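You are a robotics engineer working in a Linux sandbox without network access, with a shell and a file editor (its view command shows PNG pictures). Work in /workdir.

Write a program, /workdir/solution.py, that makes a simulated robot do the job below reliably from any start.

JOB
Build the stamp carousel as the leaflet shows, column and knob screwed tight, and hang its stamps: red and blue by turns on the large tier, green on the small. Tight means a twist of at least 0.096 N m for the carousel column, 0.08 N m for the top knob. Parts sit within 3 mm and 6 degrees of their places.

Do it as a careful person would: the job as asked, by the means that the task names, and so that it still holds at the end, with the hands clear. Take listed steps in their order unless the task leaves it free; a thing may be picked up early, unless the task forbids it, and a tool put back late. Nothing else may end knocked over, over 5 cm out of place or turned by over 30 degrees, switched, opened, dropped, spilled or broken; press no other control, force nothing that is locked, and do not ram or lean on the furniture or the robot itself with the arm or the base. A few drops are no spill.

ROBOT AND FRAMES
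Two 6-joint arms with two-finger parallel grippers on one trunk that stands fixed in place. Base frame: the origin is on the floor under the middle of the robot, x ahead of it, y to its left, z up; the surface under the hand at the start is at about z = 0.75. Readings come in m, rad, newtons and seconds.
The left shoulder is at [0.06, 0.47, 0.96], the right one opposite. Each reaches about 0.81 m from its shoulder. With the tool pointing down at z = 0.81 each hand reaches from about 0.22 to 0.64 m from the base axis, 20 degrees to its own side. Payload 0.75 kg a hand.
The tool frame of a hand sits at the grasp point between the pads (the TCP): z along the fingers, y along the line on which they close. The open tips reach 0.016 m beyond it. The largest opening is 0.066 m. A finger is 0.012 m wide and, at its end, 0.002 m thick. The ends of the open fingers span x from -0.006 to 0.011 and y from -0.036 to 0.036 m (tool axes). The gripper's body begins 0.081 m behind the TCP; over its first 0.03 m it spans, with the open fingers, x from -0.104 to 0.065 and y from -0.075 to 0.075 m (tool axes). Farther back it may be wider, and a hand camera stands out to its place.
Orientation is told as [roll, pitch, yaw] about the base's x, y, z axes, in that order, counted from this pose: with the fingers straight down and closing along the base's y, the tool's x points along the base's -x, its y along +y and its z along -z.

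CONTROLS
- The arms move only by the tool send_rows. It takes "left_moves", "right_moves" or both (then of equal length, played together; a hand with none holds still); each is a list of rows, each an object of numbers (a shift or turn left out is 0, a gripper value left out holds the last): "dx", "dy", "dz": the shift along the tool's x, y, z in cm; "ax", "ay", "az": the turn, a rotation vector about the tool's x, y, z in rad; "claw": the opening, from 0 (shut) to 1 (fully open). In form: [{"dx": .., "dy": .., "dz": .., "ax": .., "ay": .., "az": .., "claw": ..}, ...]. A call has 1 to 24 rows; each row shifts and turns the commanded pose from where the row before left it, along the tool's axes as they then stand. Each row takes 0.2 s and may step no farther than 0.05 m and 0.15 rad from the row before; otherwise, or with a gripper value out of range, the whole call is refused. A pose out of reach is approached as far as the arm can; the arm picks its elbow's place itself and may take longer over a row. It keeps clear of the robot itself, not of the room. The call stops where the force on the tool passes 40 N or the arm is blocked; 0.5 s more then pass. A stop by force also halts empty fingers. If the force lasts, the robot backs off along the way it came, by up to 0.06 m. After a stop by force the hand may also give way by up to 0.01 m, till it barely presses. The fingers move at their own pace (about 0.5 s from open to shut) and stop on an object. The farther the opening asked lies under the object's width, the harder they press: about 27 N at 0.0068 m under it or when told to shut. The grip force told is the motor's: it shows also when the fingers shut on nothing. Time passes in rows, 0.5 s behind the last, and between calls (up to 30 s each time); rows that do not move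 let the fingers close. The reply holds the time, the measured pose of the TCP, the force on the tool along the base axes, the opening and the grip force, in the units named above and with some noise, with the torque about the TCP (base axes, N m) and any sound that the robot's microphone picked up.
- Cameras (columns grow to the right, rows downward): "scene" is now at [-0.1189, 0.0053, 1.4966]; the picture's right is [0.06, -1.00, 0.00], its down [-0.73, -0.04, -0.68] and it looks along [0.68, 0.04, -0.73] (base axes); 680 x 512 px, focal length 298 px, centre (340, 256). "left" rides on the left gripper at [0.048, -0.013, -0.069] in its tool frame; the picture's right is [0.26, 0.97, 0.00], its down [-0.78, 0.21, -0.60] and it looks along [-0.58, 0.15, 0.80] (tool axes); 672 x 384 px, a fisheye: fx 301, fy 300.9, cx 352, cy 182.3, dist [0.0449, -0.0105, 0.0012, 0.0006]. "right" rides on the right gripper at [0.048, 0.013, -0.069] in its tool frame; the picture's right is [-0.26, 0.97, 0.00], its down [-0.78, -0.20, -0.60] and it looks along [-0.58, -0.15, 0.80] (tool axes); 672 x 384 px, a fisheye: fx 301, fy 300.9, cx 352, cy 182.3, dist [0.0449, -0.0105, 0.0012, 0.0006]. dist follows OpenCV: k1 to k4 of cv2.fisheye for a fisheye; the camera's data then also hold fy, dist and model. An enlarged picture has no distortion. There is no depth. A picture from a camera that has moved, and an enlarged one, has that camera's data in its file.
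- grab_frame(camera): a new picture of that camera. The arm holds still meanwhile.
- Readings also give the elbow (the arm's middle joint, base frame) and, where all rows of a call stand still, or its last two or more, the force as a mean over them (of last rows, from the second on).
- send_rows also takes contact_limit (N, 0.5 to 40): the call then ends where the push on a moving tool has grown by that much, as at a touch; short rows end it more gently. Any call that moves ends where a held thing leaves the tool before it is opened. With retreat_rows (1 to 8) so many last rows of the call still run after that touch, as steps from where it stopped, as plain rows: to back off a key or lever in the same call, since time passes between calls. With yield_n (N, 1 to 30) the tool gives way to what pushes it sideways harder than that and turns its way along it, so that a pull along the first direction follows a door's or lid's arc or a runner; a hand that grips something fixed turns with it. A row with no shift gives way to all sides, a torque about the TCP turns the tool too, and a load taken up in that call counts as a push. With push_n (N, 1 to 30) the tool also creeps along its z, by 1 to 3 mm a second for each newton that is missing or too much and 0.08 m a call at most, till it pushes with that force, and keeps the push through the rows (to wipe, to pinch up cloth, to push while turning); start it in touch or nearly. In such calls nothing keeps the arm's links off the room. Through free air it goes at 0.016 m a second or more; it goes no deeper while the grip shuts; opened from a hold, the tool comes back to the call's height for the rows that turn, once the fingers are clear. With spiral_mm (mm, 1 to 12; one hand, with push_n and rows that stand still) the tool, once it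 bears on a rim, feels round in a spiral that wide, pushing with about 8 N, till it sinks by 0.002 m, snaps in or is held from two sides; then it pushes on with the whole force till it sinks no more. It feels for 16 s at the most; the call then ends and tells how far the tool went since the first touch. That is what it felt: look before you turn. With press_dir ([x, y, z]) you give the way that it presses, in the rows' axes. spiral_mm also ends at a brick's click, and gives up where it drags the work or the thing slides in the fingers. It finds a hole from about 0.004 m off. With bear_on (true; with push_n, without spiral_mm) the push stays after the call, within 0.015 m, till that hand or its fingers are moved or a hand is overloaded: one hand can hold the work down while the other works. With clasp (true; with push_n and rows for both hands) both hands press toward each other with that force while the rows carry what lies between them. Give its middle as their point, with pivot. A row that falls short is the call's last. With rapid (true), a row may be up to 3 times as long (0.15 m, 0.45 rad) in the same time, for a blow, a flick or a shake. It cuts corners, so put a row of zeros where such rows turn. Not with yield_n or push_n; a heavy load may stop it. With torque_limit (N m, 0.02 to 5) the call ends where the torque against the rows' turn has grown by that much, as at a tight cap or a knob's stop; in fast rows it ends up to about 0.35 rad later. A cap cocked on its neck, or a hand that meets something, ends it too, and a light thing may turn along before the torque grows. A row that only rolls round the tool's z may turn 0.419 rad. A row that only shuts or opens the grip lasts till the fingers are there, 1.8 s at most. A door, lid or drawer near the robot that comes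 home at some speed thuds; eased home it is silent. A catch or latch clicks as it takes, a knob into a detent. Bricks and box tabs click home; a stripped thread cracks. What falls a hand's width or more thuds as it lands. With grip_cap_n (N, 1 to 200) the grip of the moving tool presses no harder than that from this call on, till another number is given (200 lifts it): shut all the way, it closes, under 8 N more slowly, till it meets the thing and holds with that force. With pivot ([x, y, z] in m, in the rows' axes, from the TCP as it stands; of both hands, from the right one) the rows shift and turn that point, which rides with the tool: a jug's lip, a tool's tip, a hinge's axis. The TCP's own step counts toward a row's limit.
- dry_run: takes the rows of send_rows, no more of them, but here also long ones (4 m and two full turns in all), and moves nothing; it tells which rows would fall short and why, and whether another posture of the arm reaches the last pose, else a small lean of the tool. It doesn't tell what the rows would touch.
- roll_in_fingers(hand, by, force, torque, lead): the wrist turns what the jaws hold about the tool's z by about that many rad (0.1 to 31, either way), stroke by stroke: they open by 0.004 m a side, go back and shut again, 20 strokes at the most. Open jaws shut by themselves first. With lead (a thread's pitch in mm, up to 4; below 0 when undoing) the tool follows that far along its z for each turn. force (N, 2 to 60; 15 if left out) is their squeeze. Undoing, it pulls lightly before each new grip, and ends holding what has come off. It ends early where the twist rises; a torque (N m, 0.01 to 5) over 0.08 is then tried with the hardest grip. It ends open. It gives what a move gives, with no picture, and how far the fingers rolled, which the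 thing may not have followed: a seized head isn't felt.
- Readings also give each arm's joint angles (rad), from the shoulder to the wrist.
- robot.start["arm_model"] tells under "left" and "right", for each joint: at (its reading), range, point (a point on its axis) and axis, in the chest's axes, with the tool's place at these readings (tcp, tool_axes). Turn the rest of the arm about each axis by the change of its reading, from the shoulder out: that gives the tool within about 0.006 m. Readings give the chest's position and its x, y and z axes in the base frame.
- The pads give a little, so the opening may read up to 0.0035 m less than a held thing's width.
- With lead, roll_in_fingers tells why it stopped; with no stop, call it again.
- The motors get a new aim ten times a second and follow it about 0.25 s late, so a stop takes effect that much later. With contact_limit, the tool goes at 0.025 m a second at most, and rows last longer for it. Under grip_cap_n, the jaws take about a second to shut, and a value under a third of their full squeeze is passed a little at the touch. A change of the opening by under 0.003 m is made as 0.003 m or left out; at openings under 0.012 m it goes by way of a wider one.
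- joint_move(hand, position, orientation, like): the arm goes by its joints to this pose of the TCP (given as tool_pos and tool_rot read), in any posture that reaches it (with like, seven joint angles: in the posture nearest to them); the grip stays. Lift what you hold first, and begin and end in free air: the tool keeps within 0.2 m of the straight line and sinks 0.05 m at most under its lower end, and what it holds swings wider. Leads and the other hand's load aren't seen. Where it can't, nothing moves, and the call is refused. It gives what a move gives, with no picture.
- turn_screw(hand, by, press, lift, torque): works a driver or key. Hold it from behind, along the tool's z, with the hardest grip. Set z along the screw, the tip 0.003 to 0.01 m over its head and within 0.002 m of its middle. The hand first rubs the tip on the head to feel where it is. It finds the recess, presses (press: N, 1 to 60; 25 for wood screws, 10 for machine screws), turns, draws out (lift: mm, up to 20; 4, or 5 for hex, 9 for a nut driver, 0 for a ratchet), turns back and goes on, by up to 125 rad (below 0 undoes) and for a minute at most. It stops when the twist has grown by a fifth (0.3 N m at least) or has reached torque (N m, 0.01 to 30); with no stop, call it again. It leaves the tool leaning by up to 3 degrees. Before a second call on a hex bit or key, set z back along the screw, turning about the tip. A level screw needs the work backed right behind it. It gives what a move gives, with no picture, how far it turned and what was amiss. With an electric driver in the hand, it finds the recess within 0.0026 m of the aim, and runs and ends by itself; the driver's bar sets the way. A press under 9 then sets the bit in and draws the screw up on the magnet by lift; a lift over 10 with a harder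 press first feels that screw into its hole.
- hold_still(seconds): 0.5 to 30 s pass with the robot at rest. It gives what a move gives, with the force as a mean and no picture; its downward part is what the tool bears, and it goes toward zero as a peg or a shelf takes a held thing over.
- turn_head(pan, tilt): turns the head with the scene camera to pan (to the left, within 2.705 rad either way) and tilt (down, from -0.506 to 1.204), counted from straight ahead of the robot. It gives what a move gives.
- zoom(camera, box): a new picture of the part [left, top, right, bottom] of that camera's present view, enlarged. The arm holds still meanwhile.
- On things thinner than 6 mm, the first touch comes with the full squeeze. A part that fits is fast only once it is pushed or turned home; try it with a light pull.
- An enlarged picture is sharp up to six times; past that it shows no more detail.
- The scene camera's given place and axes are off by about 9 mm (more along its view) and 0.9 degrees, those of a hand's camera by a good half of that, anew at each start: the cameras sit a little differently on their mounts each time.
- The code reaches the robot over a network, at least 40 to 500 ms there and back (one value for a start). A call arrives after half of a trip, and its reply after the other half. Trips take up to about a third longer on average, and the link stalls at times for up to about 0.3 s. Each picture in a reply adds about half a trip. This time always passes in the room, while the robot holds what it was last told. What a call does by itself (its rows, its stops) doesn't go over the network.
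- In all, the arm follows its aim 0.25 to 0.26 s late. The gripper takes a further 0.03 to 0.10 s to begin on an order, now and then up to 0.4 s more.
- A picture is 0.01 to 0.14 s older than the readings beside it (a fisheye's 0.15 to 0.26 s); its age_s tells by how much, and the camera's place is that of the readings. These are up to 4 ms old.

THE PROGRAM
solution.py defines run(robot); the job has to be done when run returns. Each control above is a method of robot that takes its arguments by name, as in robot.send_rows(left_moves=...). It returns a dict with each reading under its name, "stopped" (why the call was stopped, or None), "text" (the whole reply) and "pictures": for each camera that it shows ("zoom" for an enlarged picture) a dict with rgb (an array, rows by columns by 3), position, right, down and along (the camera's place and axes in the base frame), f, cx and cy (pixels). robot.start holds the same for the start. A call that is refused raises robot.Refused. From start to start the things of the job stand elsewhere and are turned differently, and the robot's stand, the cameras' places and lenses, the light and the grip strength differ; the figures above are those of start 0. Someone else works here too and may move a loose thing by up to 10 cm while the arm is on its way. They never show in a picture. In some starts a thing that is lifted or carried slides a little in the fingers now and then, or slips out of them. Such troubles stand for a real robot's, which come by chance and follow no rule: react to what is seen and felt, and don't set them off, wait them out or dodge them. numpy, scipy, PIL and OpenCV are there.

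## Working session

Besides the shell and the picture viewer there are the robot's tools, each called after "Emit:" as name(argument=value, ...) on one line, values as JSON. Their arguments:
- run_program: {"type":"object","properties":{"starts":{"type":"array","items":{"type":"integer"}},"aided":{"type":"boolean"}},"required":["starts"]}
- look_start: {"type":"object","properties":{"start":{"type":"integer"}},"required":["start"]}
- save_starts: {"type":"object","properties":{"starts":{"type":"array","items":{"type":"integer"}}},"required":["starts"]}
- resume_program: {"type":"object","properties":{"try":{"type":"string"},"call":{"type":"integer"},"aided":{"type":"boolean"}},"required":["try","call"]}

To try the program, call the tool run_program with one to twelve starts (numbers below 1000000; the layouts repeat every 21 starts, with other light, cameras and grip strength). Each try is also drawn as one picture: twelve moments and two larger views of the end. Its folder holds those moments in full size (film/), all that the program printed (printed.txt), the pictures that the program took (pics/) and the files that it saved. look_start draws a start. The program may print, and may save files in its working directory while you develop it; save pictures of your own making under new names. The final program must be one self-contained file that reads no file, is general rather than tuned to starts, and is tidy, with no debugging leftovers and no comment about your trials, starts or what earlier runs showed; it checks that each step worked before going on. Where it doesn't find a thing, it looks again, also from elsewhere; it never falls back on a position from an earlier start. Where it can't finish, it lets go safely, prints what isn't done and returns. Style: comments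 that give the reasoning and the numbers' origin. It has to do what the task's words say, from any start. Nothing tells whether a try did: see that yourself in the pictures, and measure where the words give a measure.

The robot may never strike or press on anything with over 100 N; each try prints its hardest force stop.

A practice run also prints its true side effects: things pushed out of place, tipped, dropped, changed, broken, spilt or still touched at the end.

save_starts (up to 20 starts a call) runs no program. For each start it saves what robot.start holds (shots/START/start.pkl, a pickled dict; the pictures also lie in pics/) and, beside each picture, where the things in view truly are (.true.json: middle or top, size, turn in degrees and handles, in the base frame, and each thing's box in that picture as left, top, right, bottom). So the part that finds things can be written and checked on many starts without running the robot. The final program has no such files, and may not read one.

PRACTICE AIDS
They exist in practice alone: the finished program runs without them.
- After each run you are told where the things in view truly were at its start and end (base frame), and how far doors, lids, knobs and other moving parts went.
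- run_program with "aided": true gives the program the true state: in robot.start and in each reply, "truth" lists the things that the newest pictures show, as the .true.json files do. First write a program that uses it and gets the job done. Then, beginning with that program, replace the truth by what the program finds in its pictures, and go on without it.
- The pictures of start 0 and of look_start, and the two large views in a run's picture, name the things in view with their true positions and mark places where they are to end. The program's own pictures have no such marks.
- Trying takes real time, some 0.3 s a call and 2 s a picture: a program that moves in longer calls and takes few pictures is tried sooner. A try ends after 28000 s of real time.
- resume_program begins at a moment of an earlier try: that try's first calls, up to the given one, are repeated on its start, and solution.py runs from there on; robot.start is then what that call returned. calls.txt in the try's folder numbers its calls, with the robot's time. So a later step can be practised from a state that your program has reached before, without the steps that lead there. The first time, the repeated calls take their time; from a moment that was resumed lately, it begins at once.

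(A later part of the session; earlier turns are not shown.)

```bash
cd /workdir; ls runs/003_start0 runs/003_start0/pics; cat runs/003_start0/calls.txt | cut -c1-200; head -c 5000 runs/003_start0/printed.txt | cut -c1-600
```

```text
runs/003_start0:
calls.txt
film
film.png
pics
printed.txt
solution.py

runs/003_start0/pics:
000_left.json
000_left.png
000_right.json
000_right.png
000_scene.json
000_scene.png
004_scene.json
004_scene.png
005_zoom.json
005_zoom.png
006_zoom.json
006_zoom.png
007_zoom.json
007_zoom.png
008_zoom.json
008_zoom.png
009_zoom.json
009_zoom.png
010_zoom.json
010_zoom.png
011_zoom.json
011_zoom.png
012_zoom.json
012_zoom.png
014_left.json
014_left.png
016_zoom.json
016_zoom.png
017_zoom.json
017_zoom.png
018_zoom.json
018_zoom.png
019_zoom.json
019_zoom.png
020_zoom.json
020_zoom.png
1 3.2 s send_rows
2 6.3 s send_rows
3 6.4 s grab_frame
4 6.6 s zoom
5 6.8 s zoom
6 7.0 s zoom
7 7.2 s zoom
8 7.4 s zoom
9 7.6 s zoom
10 7.8 s zoom
11 8.0 s zoom
12 11.3 s send_rows
13 11.4 s grab_frame
14 11.7 s zoom
15 11.9 s zoom
16 12.1 s zoom
17 12.3 s zoom
18 12.5 s zoom
dict_keys(['stopped', 'text', 't', 'left_tool_pos', 'left_tool_rot', 'left_force', 'left_ft_torque', 'left_finger_gap', 'left_grip_force', 'left_joint angles', 'left_elbow', 'right_tool_pos', 'right_tool_rot', 'right_force', 'right_ft_torque', 'right_finger_gap', 'right_grip_force', 'right_joint angles', 'right_elbow', 'chest position', 'chest axes', 'head pan, tilt', 'truth', 'pictures', 'arm_model'])
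[{'name': 'brass bush', 'centre': [0.319, 0.189, 0.767], 'size': [0.02, 0.02, 0.01], 'yaw': -80.0, 'tilt': 0, 'foot_top_z': [0.762, 0.772]}, {'name': 'brass bush', 'centre': [0.39, 0.265, 0.767], 'size': [0.02, 0.02, 0.01], 'yaw': -90.0, 'tilt': 0, 'foot_top_z': [0.762, 0.772]}, {'name': 'spacer sleeve', 'centre': [0.54, 0.4, 0.787], 'size': [0.016, 0.016, 0.05], 'yaw': -90.0, 'tilt': 0, 'foot_top_z': [0.762, 0.812]}, {'name': 'large tier', 'centre': [0.401, 0.4, 0.771], 'size': [0.174, 0.174, 0.019], 'yaw': -68.0, 'tilt': 0, 'foot_top_z': [0.762, 0.781]}, {'name': 'small tier', 'centre': [0.5
t: 3.2
left_tool_pos: [0.2466, 0.646, 1.0449]
left_tool_rot: [-0.024, 0.005, 0.002]
left_force: [-1.5, -1.2, -0.6]
left_ft_torque: [-0.07, 0.09, -0.01]
left_finger_gap: 0.0661
left_grip_force: 0.0
left_joint angles: [-0.768, -0.323, 0.0, 1.957, 0.014, 1.529, -0.768]
left_elbow: [0.032, 0.4431, 1.263]
right_tool_pos: [0.3451, -0.07, 0.9738]
right_tool_rot: [-0.016, 0.009, 0.005]
right_force: [1.8, 2.3, 0.2]
right_ft_torque: [-0.03, 0.08, 0.01]
right_finger_gap: 0.0661
right_grip_force: 0.2
right_joint angles: [0.951, 0.497, 0.0, 1.145, -0.002, 1.517, 0.946]
right_elbow: [0.173, -0.311, 1.1951]
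left joints allow a turn about the tool's z of: [2.269, -3.84]
chest position: [-0.0002, 0.0, 0.96]
chest axes: [[1.0, 0.0, 0.0], [0.0, 1.0, 0.0], [0.0, 0.0, 1.0]]
head pan, tilt: [0.061, 0.824] []
t: 6.3
left_tool_pos: [0.2476, 0.6474, 1.0452]
left_tool_rot: [-0.023, 0.002, 0.0]
left_force: [-1.2, -1.6, -1.3]
left_ft_torque: [-0.04, 0.09, -0.03]
left_finger_gap: 0.0661
left_grip_force: 0.0
left_joint angles: [-0.768, -0.319, 0.0, 1.953, 0.014, 1.525, -0.77]
left_elbow: [0.0329, 0.444, 1.264]
right_tool_pos: [0.251, -0.501, 1.0477]
right_tool_rot: [0.019, 0.0, -0.002]
right_force: [2.5, -0.6, 0.1]
right_ft_torque: [-0.04, -0.09, 0.0]
right_finger_gap: 0.0661
right_grip_force: 0.0
right_joint angles: [-0.18, -0.548, 0.0, 2.119, 0.019, 1.576, -0.178]
right_elbow: [-0.0439, -0.4511, 1.247]
right joints allow a turn about the tool's z of: [3.142, -2.793]
chest position: [-0.0002, 0.0, 0.96]
chest axes: [[1.0, 0.0, 0.0], [0.0, 1.0, 0.0], [0.0, 0.0, 1.0]]
head pan, tilt: [0.061, 0.824] []
taken dict_keys(['stopped', 'text', 'taken', 'truth', 'pictures'])
5.67 times; it has an f, cx and cy of its own {'position': array([-0.1189,  0.0053,  1.4966]), 'right': array([ 0.0609, -0.9981,  0.    ]), 'down': array([-0.732 , -0.0446, -0.6798]), 'along': array([ 0.6786,  0.0414, -0.7334]), 'f': 1688.9, 'cx': 481.7, 'cy': 658.3, 'age_s': 0.032, 'rgb': (512, 680, 3)}
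11.33 times; it has an f, cx and cy of its own {'position': array([-0.1189,  0.0053,  1.4966]), 'right': array([ 0.0609, -0.9981,  0.    ]), 'down': array([-0.732 , -0.0446, -0.6798]), 'along': array([ 0.6786,  0.0414, -0.7334]), 'f': 3377.8, 'cx': 963.3, 'cy': 1202.3, 'age
```

View /workdir/runs/003_start0/film.png

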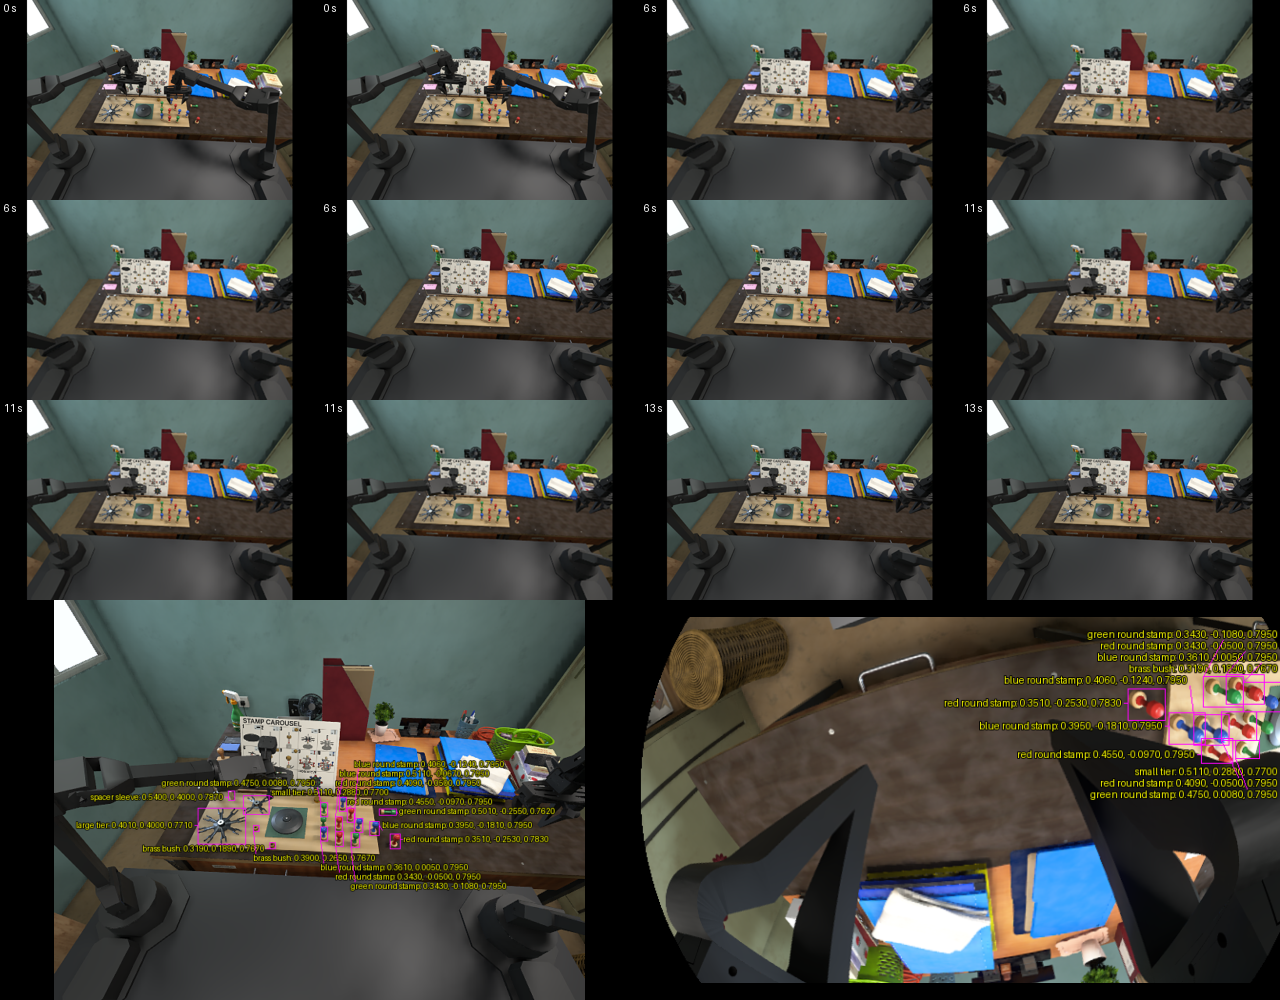

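```bash
cd /workdir; cat > mont.py <<'EOF'
import sys,cv2,numpy as np
def mont(files,out,cols=2,scale=1.0,rot=False,label=True):
    ims=[cv2.imread(f) if isinstance(f,str) else f for f in files]
    if rot: ims=[i[::-1,::-1].copy() for i in ims]
    if scale!=1: ims=[cv2.resize(i,None,fx=scale,fy=scale,interpolation=cv2.INTER_AREA if scale<1 else cv2.INTER_CUBIC) for i in ims]
    h=max(i.shape[0] for i in ims); w=max(i.shape[1] for i in ims)
    rows=(len(ims)+cols-1)//cols
    M=np.zeros((rows*h,cols*w,3),np.uint8)
    for k,i in enumerate(ims):
        i=i.copy()
        if label and isinstance(files[k],str): cv2.putText(i,files[k].split('/')[-1][:-4],(3,14),0,0.45,(0,255,255),1)
        M[k//cols*h:k//cols*h+i.shape[0],k%cols*w:k%cols*w+i.shape[1]]=i
    cv2.imwrite(out,M)
if __name__=='__main__':
    import argparse
    a=argparse.ArgumentParser(); a.add_argument('out'); a.add_argument('f',nargs='+'); a.add_argument('-c',type=int,default=2); a.add_argument('-s',type=float,default=1); a.add_argument('-r',action='store_true')
    a=a.parse_args(); mont(a.f,a.out,a.c,a.s,a.r)
EOF
P=runs/003_start0/pics; python3 mont.py /tmp/a.png $P/005_zoom.png $P/010_zoom.png $P/011_zoom.png $P/012_zoom.png; python3 mont.py /tmp/b.png $P/020_zoom.png $P/019_zoom.png $P/018_zoom.png $P/017_zoom.png -r
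```

```text
(no output)
```

View /tmp/a.png

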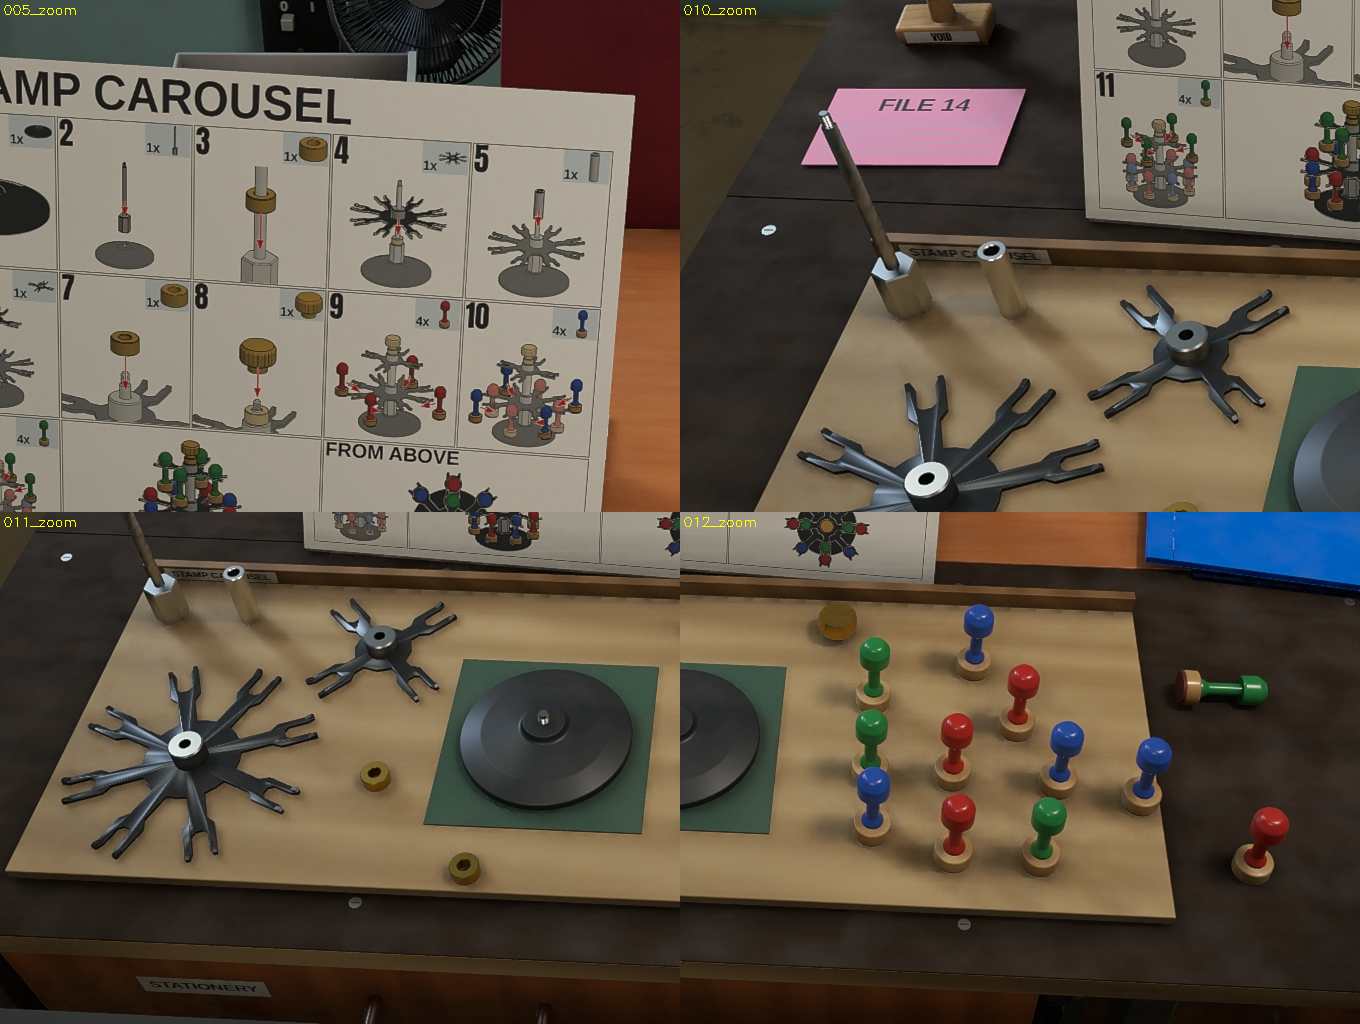

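View /tmp/b.png

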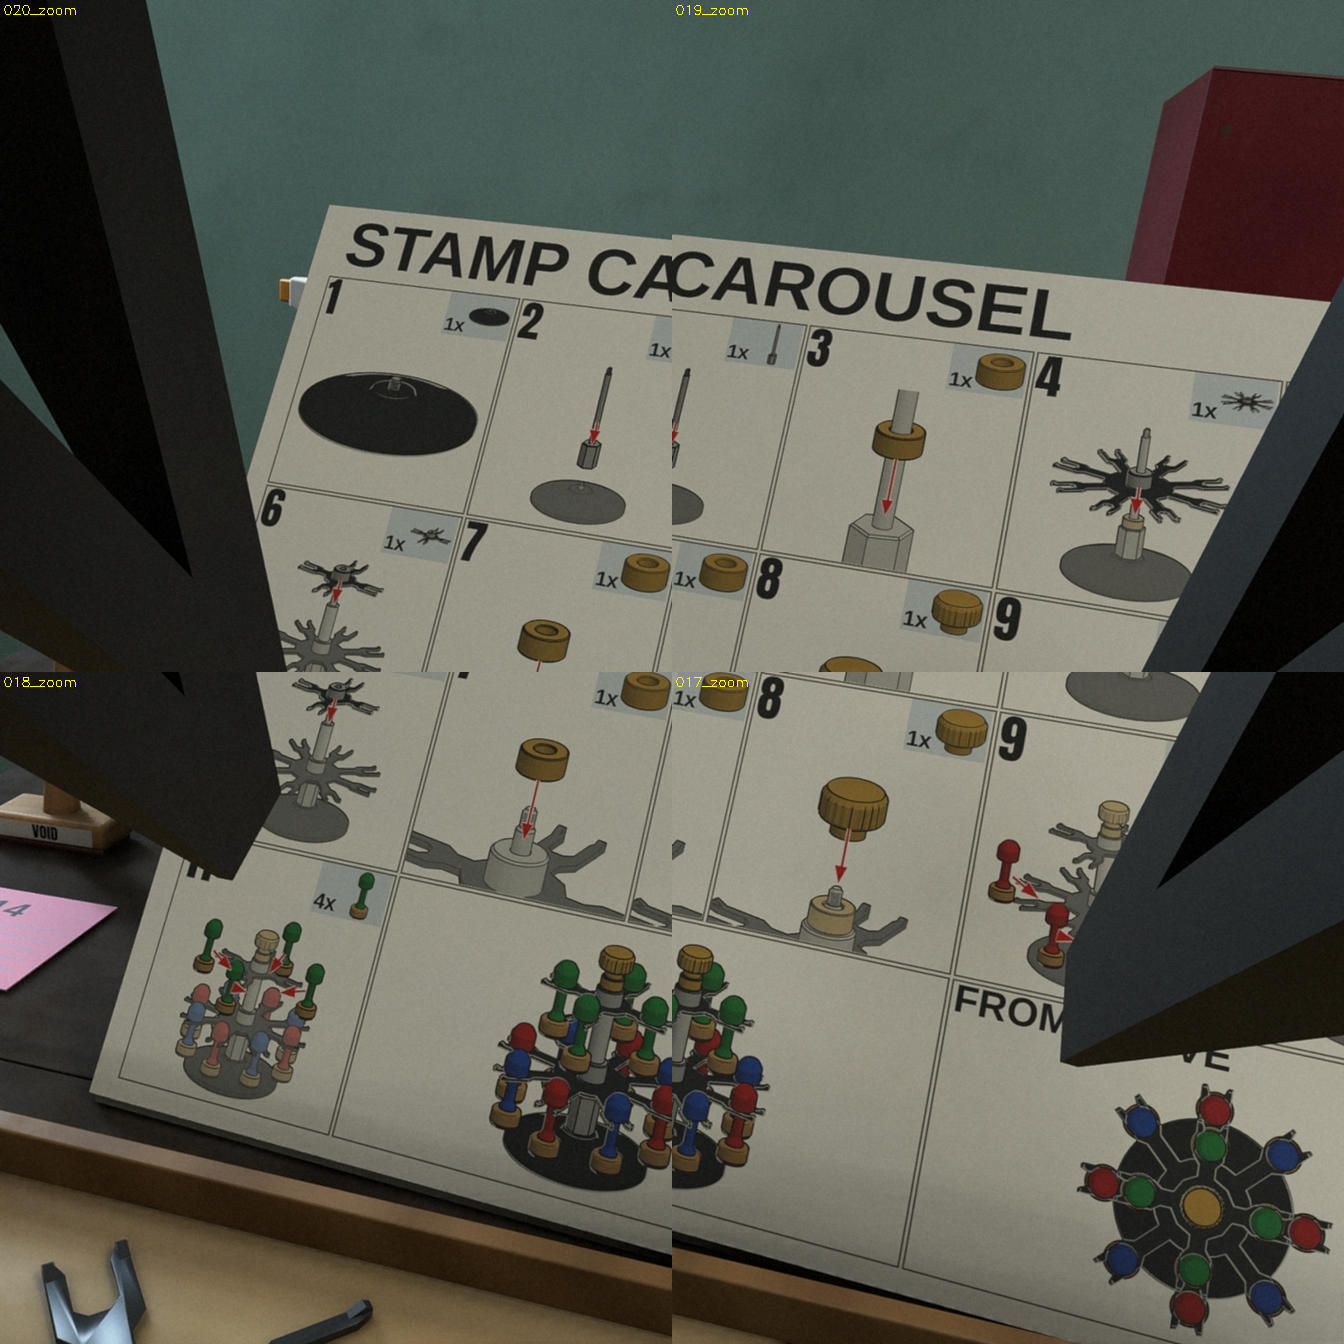

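```bash
cd /workdir; mkdir -p dev; cat > dev/x_base.py <<'EOF'
import numpy as np, json, pickle, time
from scipy.spatial.transform import Rotation as Rot
R0=np.diag([-1.,1,-1])
def rot_of(rpy): return Rot.from_euler('xyz',rpy).as_matrix()@R0
def Rz(a): return Rot.from_rotvec([0,0,a]).as_matrix()
def Ry(a): return Rot.from_rotvec([0,a,0]).as_matrix()
def aim(yaw,tilt): return Rz(yaw)@Ry(-tilt)@R0
def rows_to(p0,Ra,p1,Rb,claw=None,step=0.04):
    rv=Rot.from_matrix(Ra.T@Rb).as_rotvec()
    n=int(max(1,np.ceil(np.linalg.norm(p1-p0)/step),np.ceil(np.linalg.norm(rv)/0.13)))
    rows=[];R=Ra
    for i in range(n):
        d=R.T@(p1-p0)/n*100
        r=dict(dx=d[0],dy=d[1],dz=d[2],ax=rv[0]/n,ay=rv[1]/n,az=rv[2]/n)
        if claw is not None: r['claw']=claw
        rows.append({k:float(v) for k,v in r.items()}); R=R@Rot.from_rotvec(rv/n).as_matrix()
    return rows
class X:
    def __init__(s,robot):
        s.r=robot; s.s=robot.start; s.log=[]; s.pics=[]
        s.cmd={h:(np.array(s.s[h+'_tool_pos']),rot_of(s.s[h+'_tool_rot'])) for h in('left','right')}
        s.model=robot.start.get('arm_model')
    def note(s,tag,r):
        s.s=r; s.log.append(dict(tag=tag,cmd=dict(s.cmd),**{k:v for k,v in r.items() if k!='pictures'}))
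        if r['stopped']: print('STOP',tag,r['stopped'])
    def go(s,h,p,R,claw=None,step=0.04,tag='',**kw):
        p=np.array(p,float); rows=rows_to(*s.cmd[h],p,R,claw,step); s.cmd[h]=(p,R)
        for i in range(0,len(rows),24):
            s.note(tag,s.r.send_rows(**{h+'_moves':rows[i:i+24]},**kw))
    def pic(s,cam,box=None,tag=''):
        r=s.r.grab_frame(camera=cam) if box is None else s.r.zoom(camera=cam,box=[float(b) for b in box])
        p=dict(list(r['pictures'].values())[0]); p.update(cam=cam,tag=tag,state=s.log[-1] if s.log else None,truth=r.get('truth'),box=box)
        s.pics.append(p); return p
    def look(s,cam,P,zoom=4,tag=''):
        if cam=='scene':
            c=s.r.start['pictures']['scene']; d=np.array(P)-c['position']; u=c['cx']+c['f']*(d@c['right'])/(d@c['along']); v=c['cy']+c['f']*(d@c['down'])/(d@c['along'])
            w,hh=340/zoom,256/zoom
        else:
            c=s.r.start['pictures'][cam]; R=rot_of(s.r.start[cam+'_tool_rot']); t=np.array(s.r.start[cam+'_tool_pos'])
            d=R@rot_of(s.s[cam+'_tool_rot']).T@(np.array(P)-s.s[cam+'_tool_pos'])+t-c['position']
            x,y,z=d@c['right'],d@c['down'],d@c['along']; th=np.arctan2(np.hypot(x,y),z); k=c['dist']; td=th*(1+k[0]*th**2+k[1]*th**4+k[2]*th**6+k[3]*th**8)
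            u=c['cx']+c['f']*td*x/np.hypot(x,y); v=c['cy']+c['fy']*td*y/np.hypot(x,y); w=hh=336/zoom
            u=np.clip(u,w,672-w); v=np.clip(v,min(hh,192),384-min(hh,192))
        return s.pic(cam,[u-w,v-hh,u+w,v+hh],tag)
    def save(s):
        pickle.dump(dict(log=s.log,pics=[{k:v for k,v in p.items() if k!='rgb'} for p in s.pics],start={k:v for k,v in s.r.start.items() if k!='pictures'}),open('log.pkl','wb'))
EOF
cat > dev/x1.py <<'EOF'
def run(robot):
    x=X(robot)
    try:
        x.go('right',[0.25,-0.5,1.05],aim(0,0))
        p=np.array([0.38,0.2,1.0]); R=aim(-0.6,0)
        x.go('left',p,R,tag='a')
        for i in range(3): x.note('hold',robot.hold_still(seconds=1.0))
        for ax in range(3):
            for d in [1]*8+[-1]*12+[1]*4:
                p=p.copy(); p[ax]+=d*0.001; x.go('left',p,R,tag=f'step{ax}')
        x.go('left',[0.25,0.6,1.05],aim(0,0))
        for P in [(0.41,0.14,0.77),(0.401,0.4,0.77),(0.511,0.288,0.77),(0.54,0.43,0.83),(0.54,0.06,0.77),(0.36,0.24,0.77),(0.4,-0.05,0.79)]:
            x.look('scene',P,6,'scene')
        # left hand near base, looking from the side
        x.go('left',[0.36,0.19,0.95],aim(-0.8,0.5)); x.go('left',[0.36,0.19,0.86],aim(-0.8,0.5)); x.pic('left'); x.look('left',(0.41,0.14,0.78),2.5); x.look('left',(0.41,0.14,0.79),6)
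        x.go('left',[0.36,0.19,0.97],aim(-0.8,0.5))
        x.go('left',[0.40,0.40,0.97],aim(0,0)); x.go('left',[0.40,0.40,0.88],aim(0,0)); x.pic('left'); x.look('left',(0.401,0.4,0.77),2); x.look('left',(0.401,0.4,0.77),6)
        x.go('left',[0.40,0.43,0.88],aim(0,0.7)); x.pic('left'); x.look('left',(0.54,0.43,0.83),2); x.look('left',(0.54,0.45,0.9),6); x.look('left',(0.54,0.43,0.79),4)
        # the gripper seen from the other hand
        x.go('left',[0.35,0.15,1.0],aim(0,0))
        x.go('right',[0.35,-0.1,1.02],aim(1.57,0.95)); x.pic('right'); x.look('right',(0.35,0.15,1.07),2.5); x.look('right',(0.35,0.15,1.01),6)
        x.look('scene',(0.35,0.15,1.07),4)
        x.go('left',[0.35,0.15,1.0],aim(-1.57,0)); x.look('right',(0.35,0.15,1.07),2.5); x.look('right',(0.35,0.15,1.01),6)
        x.pic('left')
        x.go('left',[0.35,0.15,1.0],aim(-1.57,0),claw=0); x.look('right',(0.35,0.15,1.07),2.5); x.pic('left')
    finally: x.save()
EOF
cat dev/x_base.py dev/x1.py > solution.py
```

```text
(no output)
```

Emit:
run_program(starts=[0])

```text
start 0: the program ran to its end; ended at 101 s after 114 calls; force stops 0; side effects: none; picture: runs/004_start0/film.png
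truly, at the start (base frame, m): brass bush middle [0.319, 0.189, 0.767], turned -80.0 degrees; brass bush middle [0.39, 0.265, 0.767], turned -90.0 degrees; spacer sleeve middle [0.54, 0.4, 0.787], turned -90.0 degrees; large tier middle [0.401, 0.4, 0.771], turned -68.0 degrees; small tier middle [0.511, 0.288, 0.77], turned -45.0 degrees; red round stamp middle [0.409, -0.05, 0.795], turned -90.0 degrees; blue round stamp middle [0.361, 0.005, 0.795], turned 112.0 degrees; red round stamp middle [0.455, -0.097, 0.795], turned 135.0 degrees; blue round stamp middle [0.395, -0.181, 0.795], turned -170.0 degrees; red round stamp middle [0.351, -0.253, 0.783], turned 72.0 degrees; blue round stamp middle [0.511, -0.067, 0.795], turned -143.0 degrees; red round stamp middle [0.343, -0.05, 0.795], turned -90.0 degrees; blue round stamp middle [0.406, -0.124, 0.795], turned -93.0 degrees; green round stamp middle [0.475, 0.008, 0.795], turned -90.0 degrees; green round stamp middle [0.343, -0.108, 0.795], turned -90.0 degrees; green round stamp middle [0.501, -0.255, 0.762], turned 5.0 degrees
truly, at the end (base frame, m): brass bush middle [0.319, 0.189, 0.767], turned -80.0 degrees; brass bush middle [0.39, 0.265, 0.767], turned -90.0 degrees; spacer sleeve middle [0.54, 0.4, 0.787], turned -90.0 degrees; large tier middle [0.401, 0.4, 0.771], turned -68.0 degrees; small tier middle [0.511, 0.288, 0.77], turned -45.0 degrees; red round stamp middle [0.409, -0.05, 0.795], turned -90.0 degrees; blue round stamp middle [0.361, 0.005, 0.795], turned 112.0 degrees; red round stamp middle [0.455, -0.097, 0.795], turned 135.0 degrees; blue round stamp middle [0.395, -0.181, 0.795], turned -170.0 degrees; red round stamp middle [0.351, -0.253, 0.783], turned 72.0 degrees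; blue round stamp middle [0.511, -0.067, 0.795], turned -143.0 degrees; red round stamp middle [0.343, -0.05, 0.795], turned -90.0 degrees; blue round stamp middle [0.406, -0.124, 0.795], turned -93.0 degrees; green round stamp middle [0.475, 0.008, 0.795], turned -90.0 degrees; green round stamp middle [0.343, -0.108, 0.795], turned -90.0 degrees; green round stamp middle [0.501, -0.255, 0.762], turned 5.0 degrees
```

```bash
cd /workdir; ls runs; ls runs/004*/ runs/004*/pics | grep -v json | tr '\n' ' '
```

```text
002_start1
003_start0
004_start0
runs/004_start0/: calls.txt film film.png log.pkl pics printed.txt solution.py  runs/004_start0/pics: 000_left.png 000_right.png 000_scene.png 093_zoom.png 094_zoom.png 095_zoom.png 096_zoom.png 097_zoom.png 098_zoom.png 099_zoom.png 103_left.png 104_zoom.png 105_zoom.png 110_left.png 111_zoom.png 112_zoom.png 114_left.png 115_zoom.png 116_zoom.png 117_zoom.png 121_right.png 122_zoom.png 123_zoom.png 124_zoom.png 127_zoom.png 128_zoom.png 129_left.png 131_zoom.png 132_left.png 
```

```bash
cd /workdir; P=runs/004_start0/pics; python3 mont.py /tmp/a.png $P/103_left.png $P/110_left.png $P/114_left.png $P/121_right.png $P/129_left.png $P/132_left.png;  python3 mont.py /tmp/b.png $P/122_zoom.png $P/123_zoom.png $P/127_zoom.png $P/128_zoom.png $P/131_zoom.png $P/124_zoom.png -r -c 3 -s 0.7; python3 - <<'EOF'
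import pickle,numpy as np
np.set_printoptions(precision=1,suppress=True,linewidth=200)
d=pickle.load(open('/workdir/runs/004_start0/log.pkl','rb'))
L=[l for l in d['log'] if l['tag'] in('a','hold','step0','step1','step2')]
for l in L[:4]: print(l['tag'],l['t'],(np.array(l['left_tool_pos'])-l['cmd']['left'][0])*1e3,l['left_tool_rot'],l['left_force'])
for ax in range(3):
    S=[l for l in L if l['tag']==f'step{ax}']
    print('cmd',np.array([(l['cmd']['left'][0]-[0.38,0.2,1.0])[ax]*1e3 for l in S]))
    for k in range(3): print(k,'  ',np.array([(np.array(l['left_tool_pos'])-[0.38,0.2,1.0])[k]*1e3 for l in S]))
print([l['t'] for l in S])
EOF
```

```text
a 4.8 [-0.9 -0.2  5. ] [-0.002, -0.005, -0.595] [0.1, -0.6, 0.6]
hold 6.4 [-0.7 -0.4  3.6] [-0.002, -0.007, -0.598] [-0.9, 0.2, 1.7]
hold 8.1 [-0.8 -0.3  3.3] [-0.002, -0.007, -0.598] [0.2, 0.4, 0.7]
hold 9.7 [-0.5 -0.3  3.2] [-0.002, -0.005, -0.599] [-0.8, 0.5, 0.8]
cmd [ 1.  2.  3.  4.  5.  6.  7.  8.  7.  6.  5.  4.  3.  2.  1.  0. -1. -2. -3. -4. -3. -2. -1.  0.]
0    [-0.7 -0.2  1.3  2.4  3.5  4.3  4.5  5.8  5.9  5.9  5.9  5.8  5.1  3.7  2.4  2.3  1.3 -0.1 -1.6 -2.5 -2.5 -2.5 -2.4 -2.2]
1    [-0.3 -0.4 -0.3 -0.2 -0.1 -0.1 -0.1 -0.8 -0.8 -0.8 -0.8 -0.8 -0.4 -0.3 -0.1 -0.1 -1.3 -0.2 -0.3  0.   0.   0.   0.1  0.2]
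2    [ 2.   1.   0.6 -0.1  0.8  1.3  1.4  0.9  1.   1.   0.9  0.9  0.3 -1.3 -2.9 -2.9 -3.  -4.  -4.3 -4.5 -4.5 -4.5 -4.3 -4.2]
cmd [ 1.  2.  3.  4.  5.  6.  7.  8.  7.  6.  5.  4.  3.  2.  1.  0. -1. -2. -3. -4. -3. -2. -1.  0.]
0    [-1.4 -1.3 -0.3  0.1  0.  -0.1 -0.2  0.   0.  -0.1  0.  -0.1 -0.6 -0.5  0.3 -0.1  0.   0.1 -0.2 -0.1  0.  -0.1  0.   0.1]
1    [ 0.8  0.9  1.9  3.   3.1  4.3  4.4  5.6  5.7  5.7  5.7  5.5  4.3  4.2  3.1  2.   1.9  0.8 -0.5 -1.6 -1.7 -1.6 -1.6 -1.5]
2    [-4.1 -4.  -3.9 -3.8 -4.  -5.6 -5.6 -6.  -5.9 -5.8 -5.6 -5.5 -4.4 -4.1 -2.4 -1.6 -1.5  0.1  0.7  0.5  0.6  0.7  0.7  0.7]
cmd [ 1.  2.  3.  4.  5.  6.  7.  8.  7.  6.  5.  4.  3.  2.  1. -0. -1. -2. -3. -4. -3. -2. -1. -0.]
0    [ 0.1 -0.1 -0.4 -1.1 -1.4 -1.5 -1.8 -1.7 -1.7 -1.6 -1.5 -1.4 -0.7  0.   0.  -0.1  0.2  0.4  0.4  0.4  0.3  0.3 -0.1 -0.4]
1    [-1.5 -1.3 -0.8 -0.5 -0.2 -0.1  0.1  0.3  0.3  0.2  0.1 -0.2 -0.7 -1.1 -1.  -1.  -1.3 -1.3 -1.3 -1.3 -1.2 -1.2 -0.7 -0.5]
2    [ 0.7  0.7  0.6  0.8  1.3  1.6  2.1  2.2  2.4  2.6  2.7  2.9  2.8  2.6  2.5  1.6  1.  -0.2 -0.8 -1.3 -1.6 -1.7 -1.6 -1.5]
[51.1, 52.2, 53.1, 53.9, 54.8, 55.6, 56.5, 57.3, 58.1, 59.0, 59.8, 60.6, 61.5, 62.4, 63.2, 64.0, 64.9, 65.7, 66.6, 67.4, 68.2, 69.1, 69.9, 70.7]
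```

View /tmp/a.png

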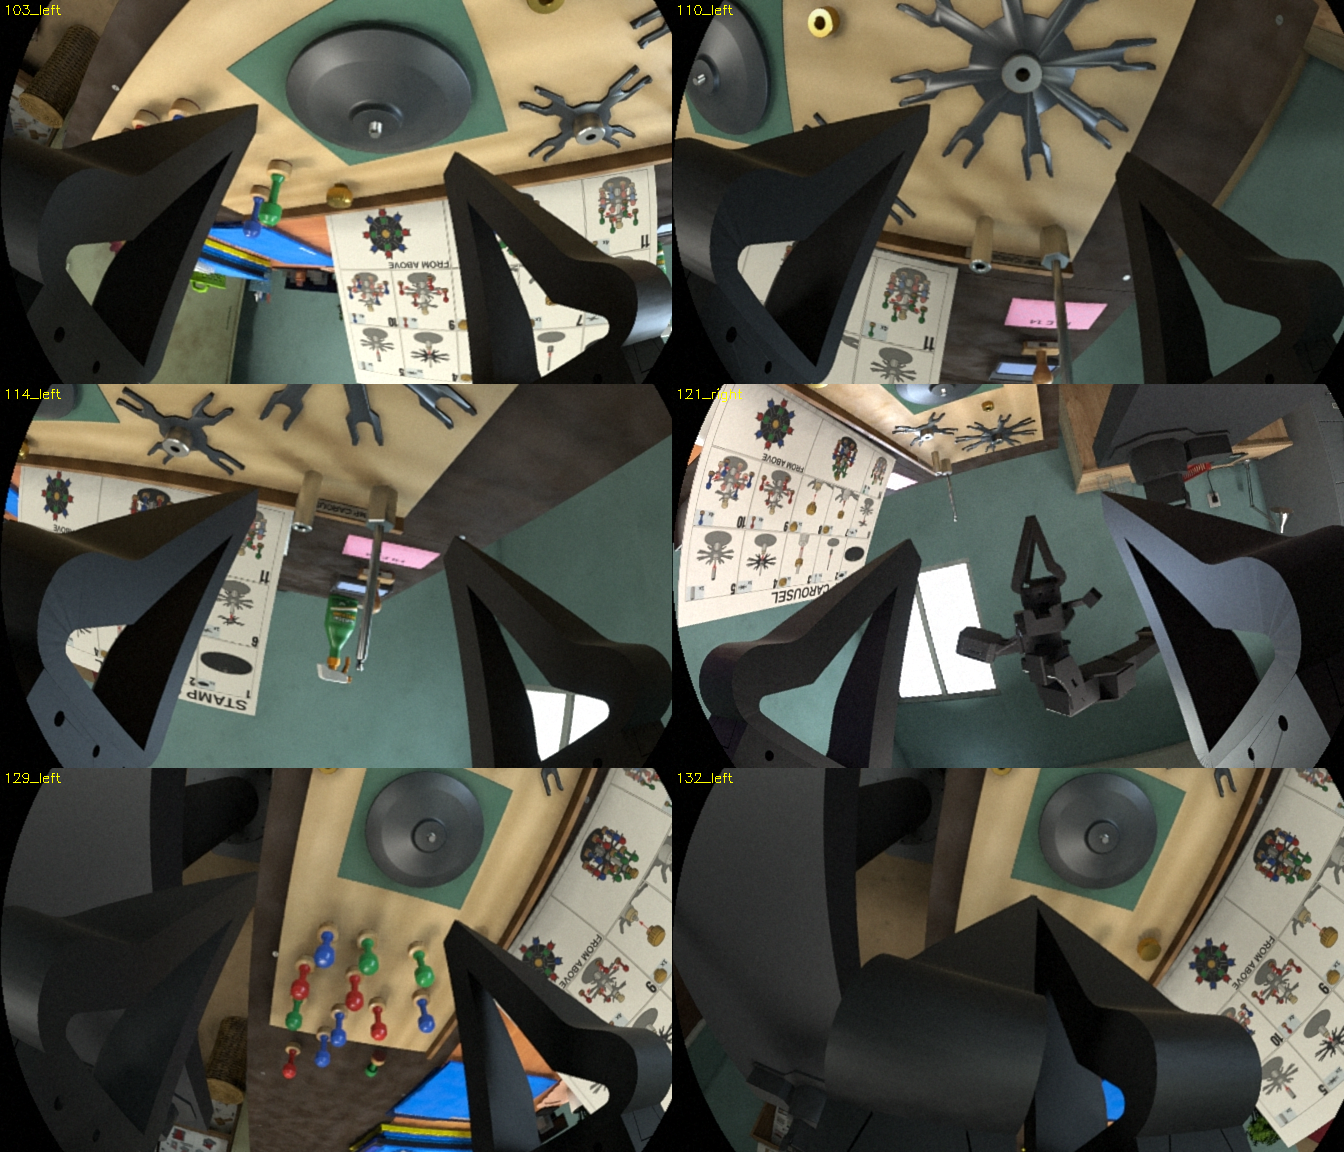

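View /tmp/b.png

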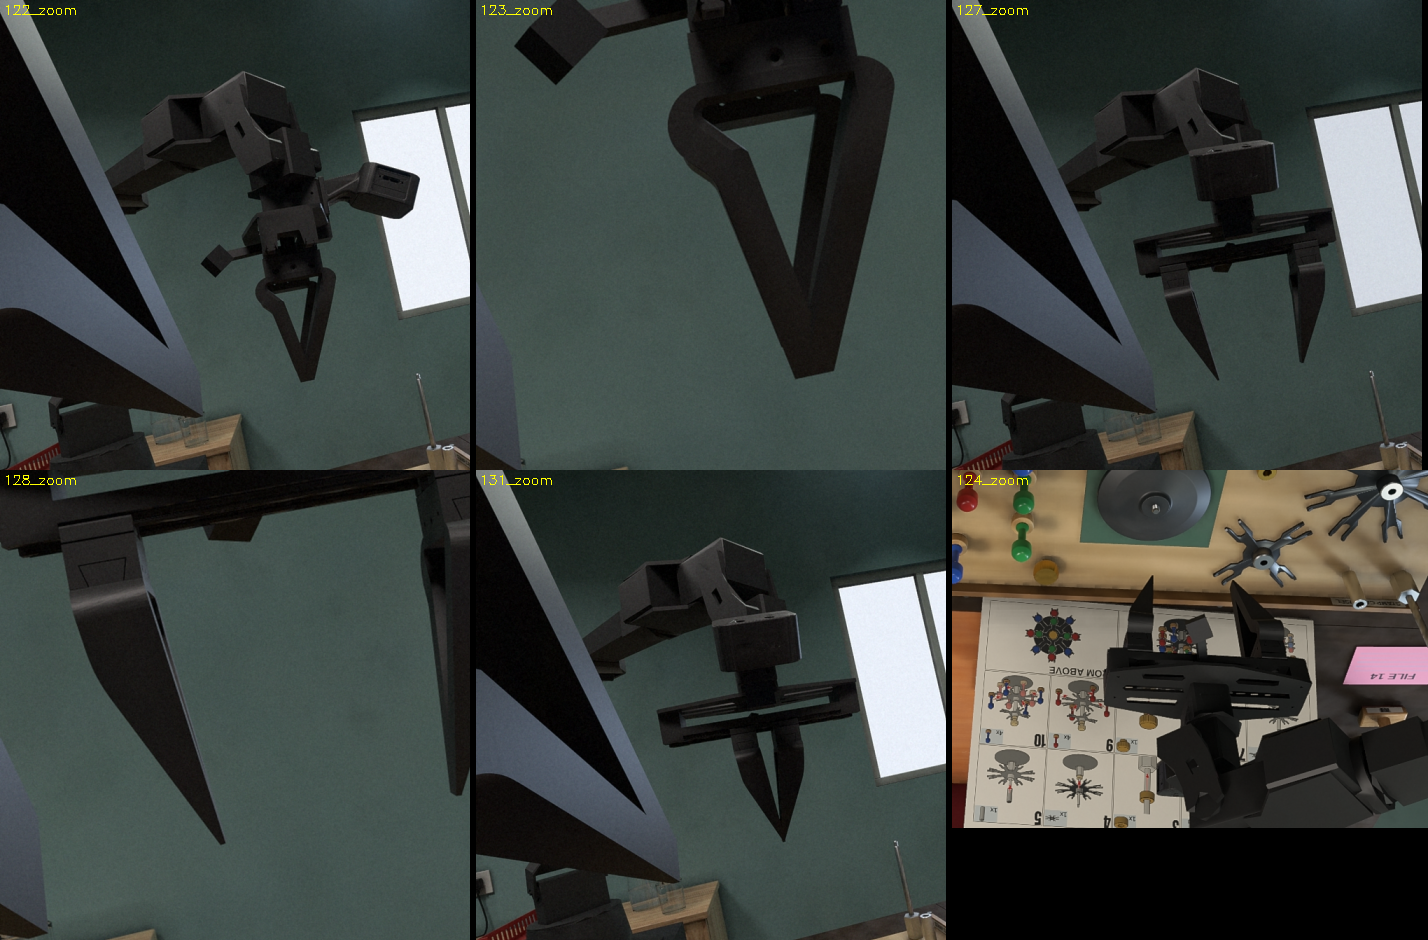

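```bash
cd /workdir; P=runs/004_start0/pics; python3 mont.py /tmp/a.png $P/105_zoom.png $P/111_zoom.png $P/112_zoom.png $P/115_zoom.png $P/116_zoom.png $P/117_zoom.png -r -c 3 -s 0.75;  python3 mont.py /tmp/b.png $P/093_zoom.png $P/095_zoom.png $P/097_zoom.png $P/099_zoom.png
```

```text
(no output)
```

View /tmp/a.png

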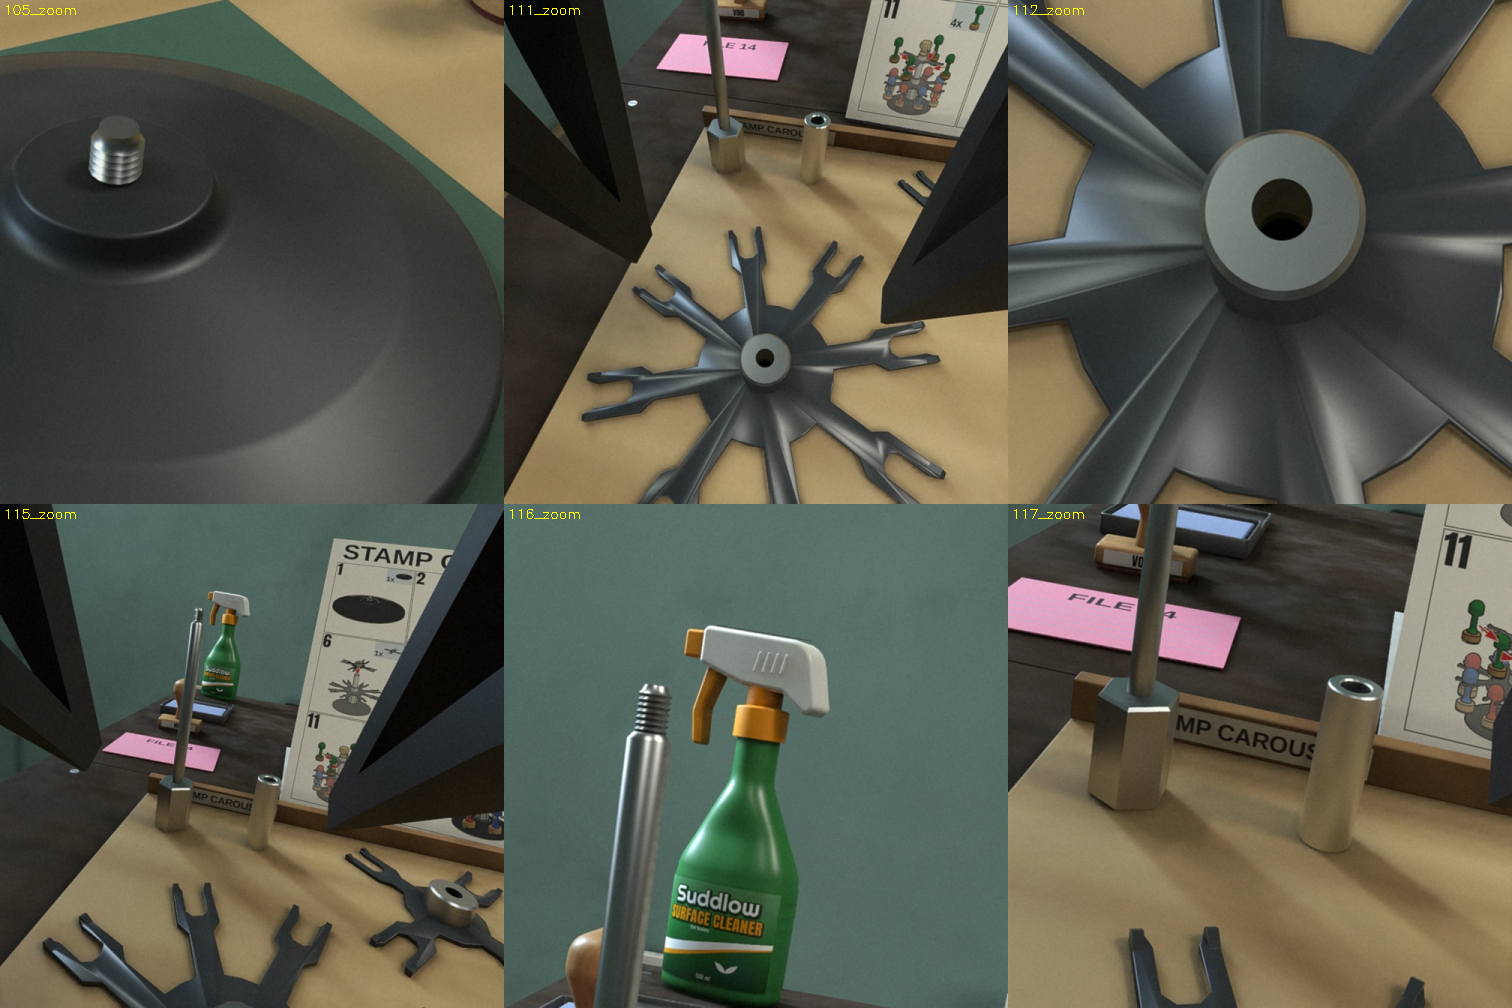

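View /tmp/b.png

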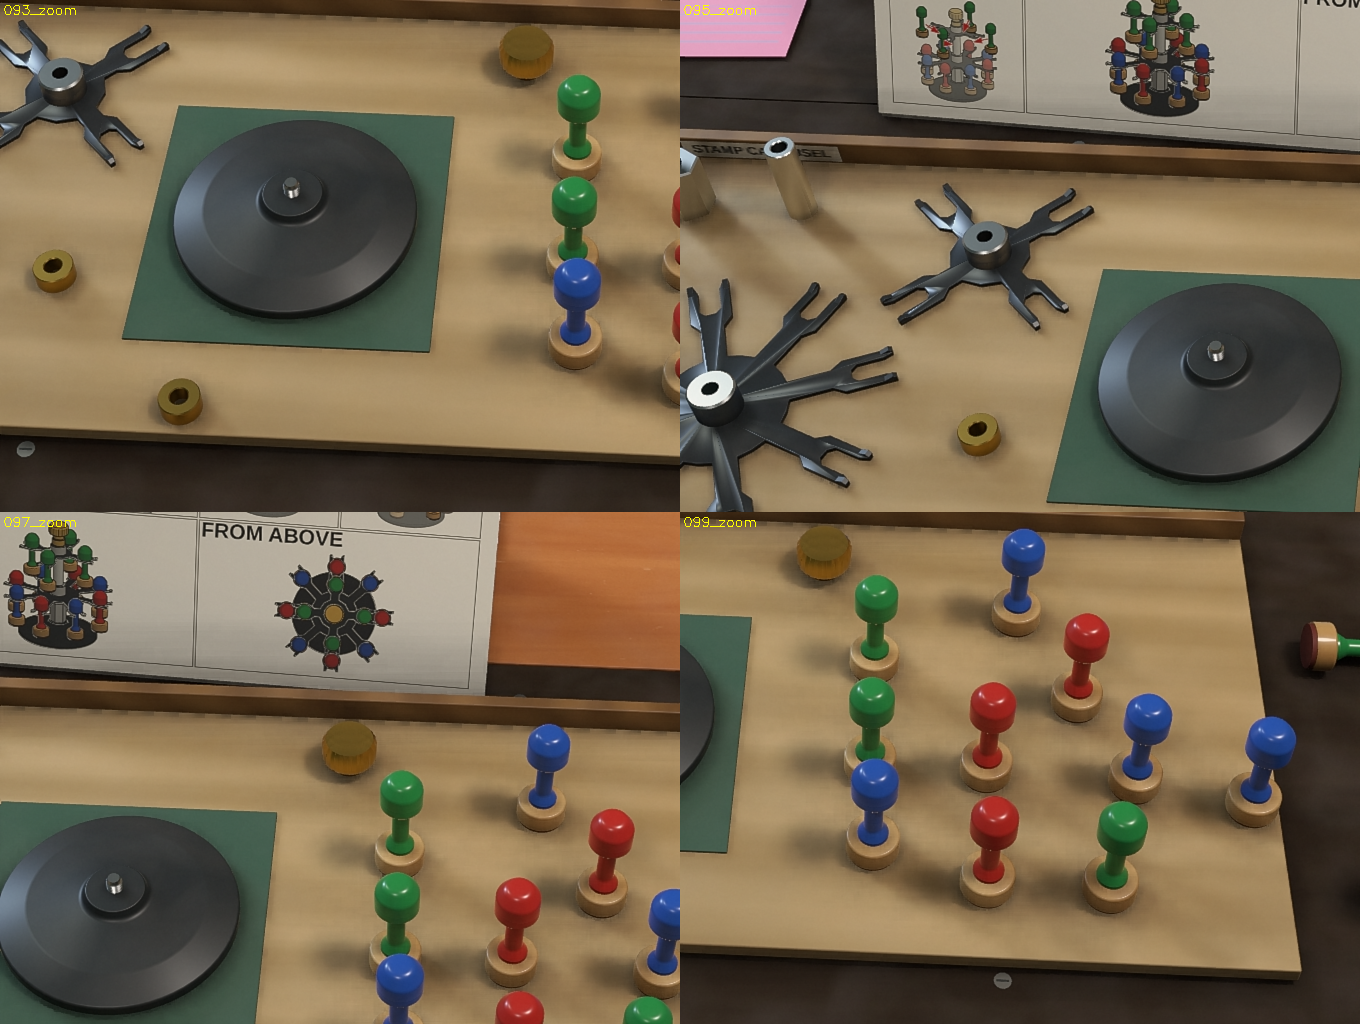

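```bash
cd /workdir; cat > dev/x2.py <<'EOF'
def run(robot):
    x=X(robot)
    try:
        a=rows_to(*x.cmd['left'],np.array([0.2,0.68,1.08]),aim(0,0),step=0.048); b=rows_to(*x.cmd['right'],np.array([0.2,-0.62,1.08]),aim(0,0),step=0.048)
        n=max(len(a),len(b)); a+=[{}]*(n-len(a)); b+=[{}]*(n-len(b))
        x.note('park',robot.send_rows(left_moves=[dict(dx=0,**{k:v for k,v in r.items() if k!='dx'}) if not r else r for r in a],right_moves=[dict(dx=0) if not r else r for r in b]))
        x.pic('scene')
        c=robot.start['pictures']['scene']
        P=np.array([[xx,yy,zz] for xx in(0.17,0.66) for yy in(-0.52,0.72) for zz in (0.75,0.8)]); d=P-c['position']
        u=c['cx']+c['f']*(d@c['right'])/(d@c['along']); v=c['cy']+c['f']*(d@c['down'])/(d@c['along'])
        print(u.min(),u.max(),v.min(),v.max())
        w=150; vm=(v.min()+v.max())/2; um=(u.min()+u.max())/2
        for k in(-1,0,1):
            p=x.pic('scene',[round(um+k*w-w/2),round(vm-w/2),round(um+k*w-w/2)+w,round(vm-w/2)+w]); print(p['rgb'].shape,p['f'],p['cx'],p['cy'])
    finally: x.save()
EOF
cat dev/x_base.py dev/x2.py > solution.py
```

```text
(no output)
```

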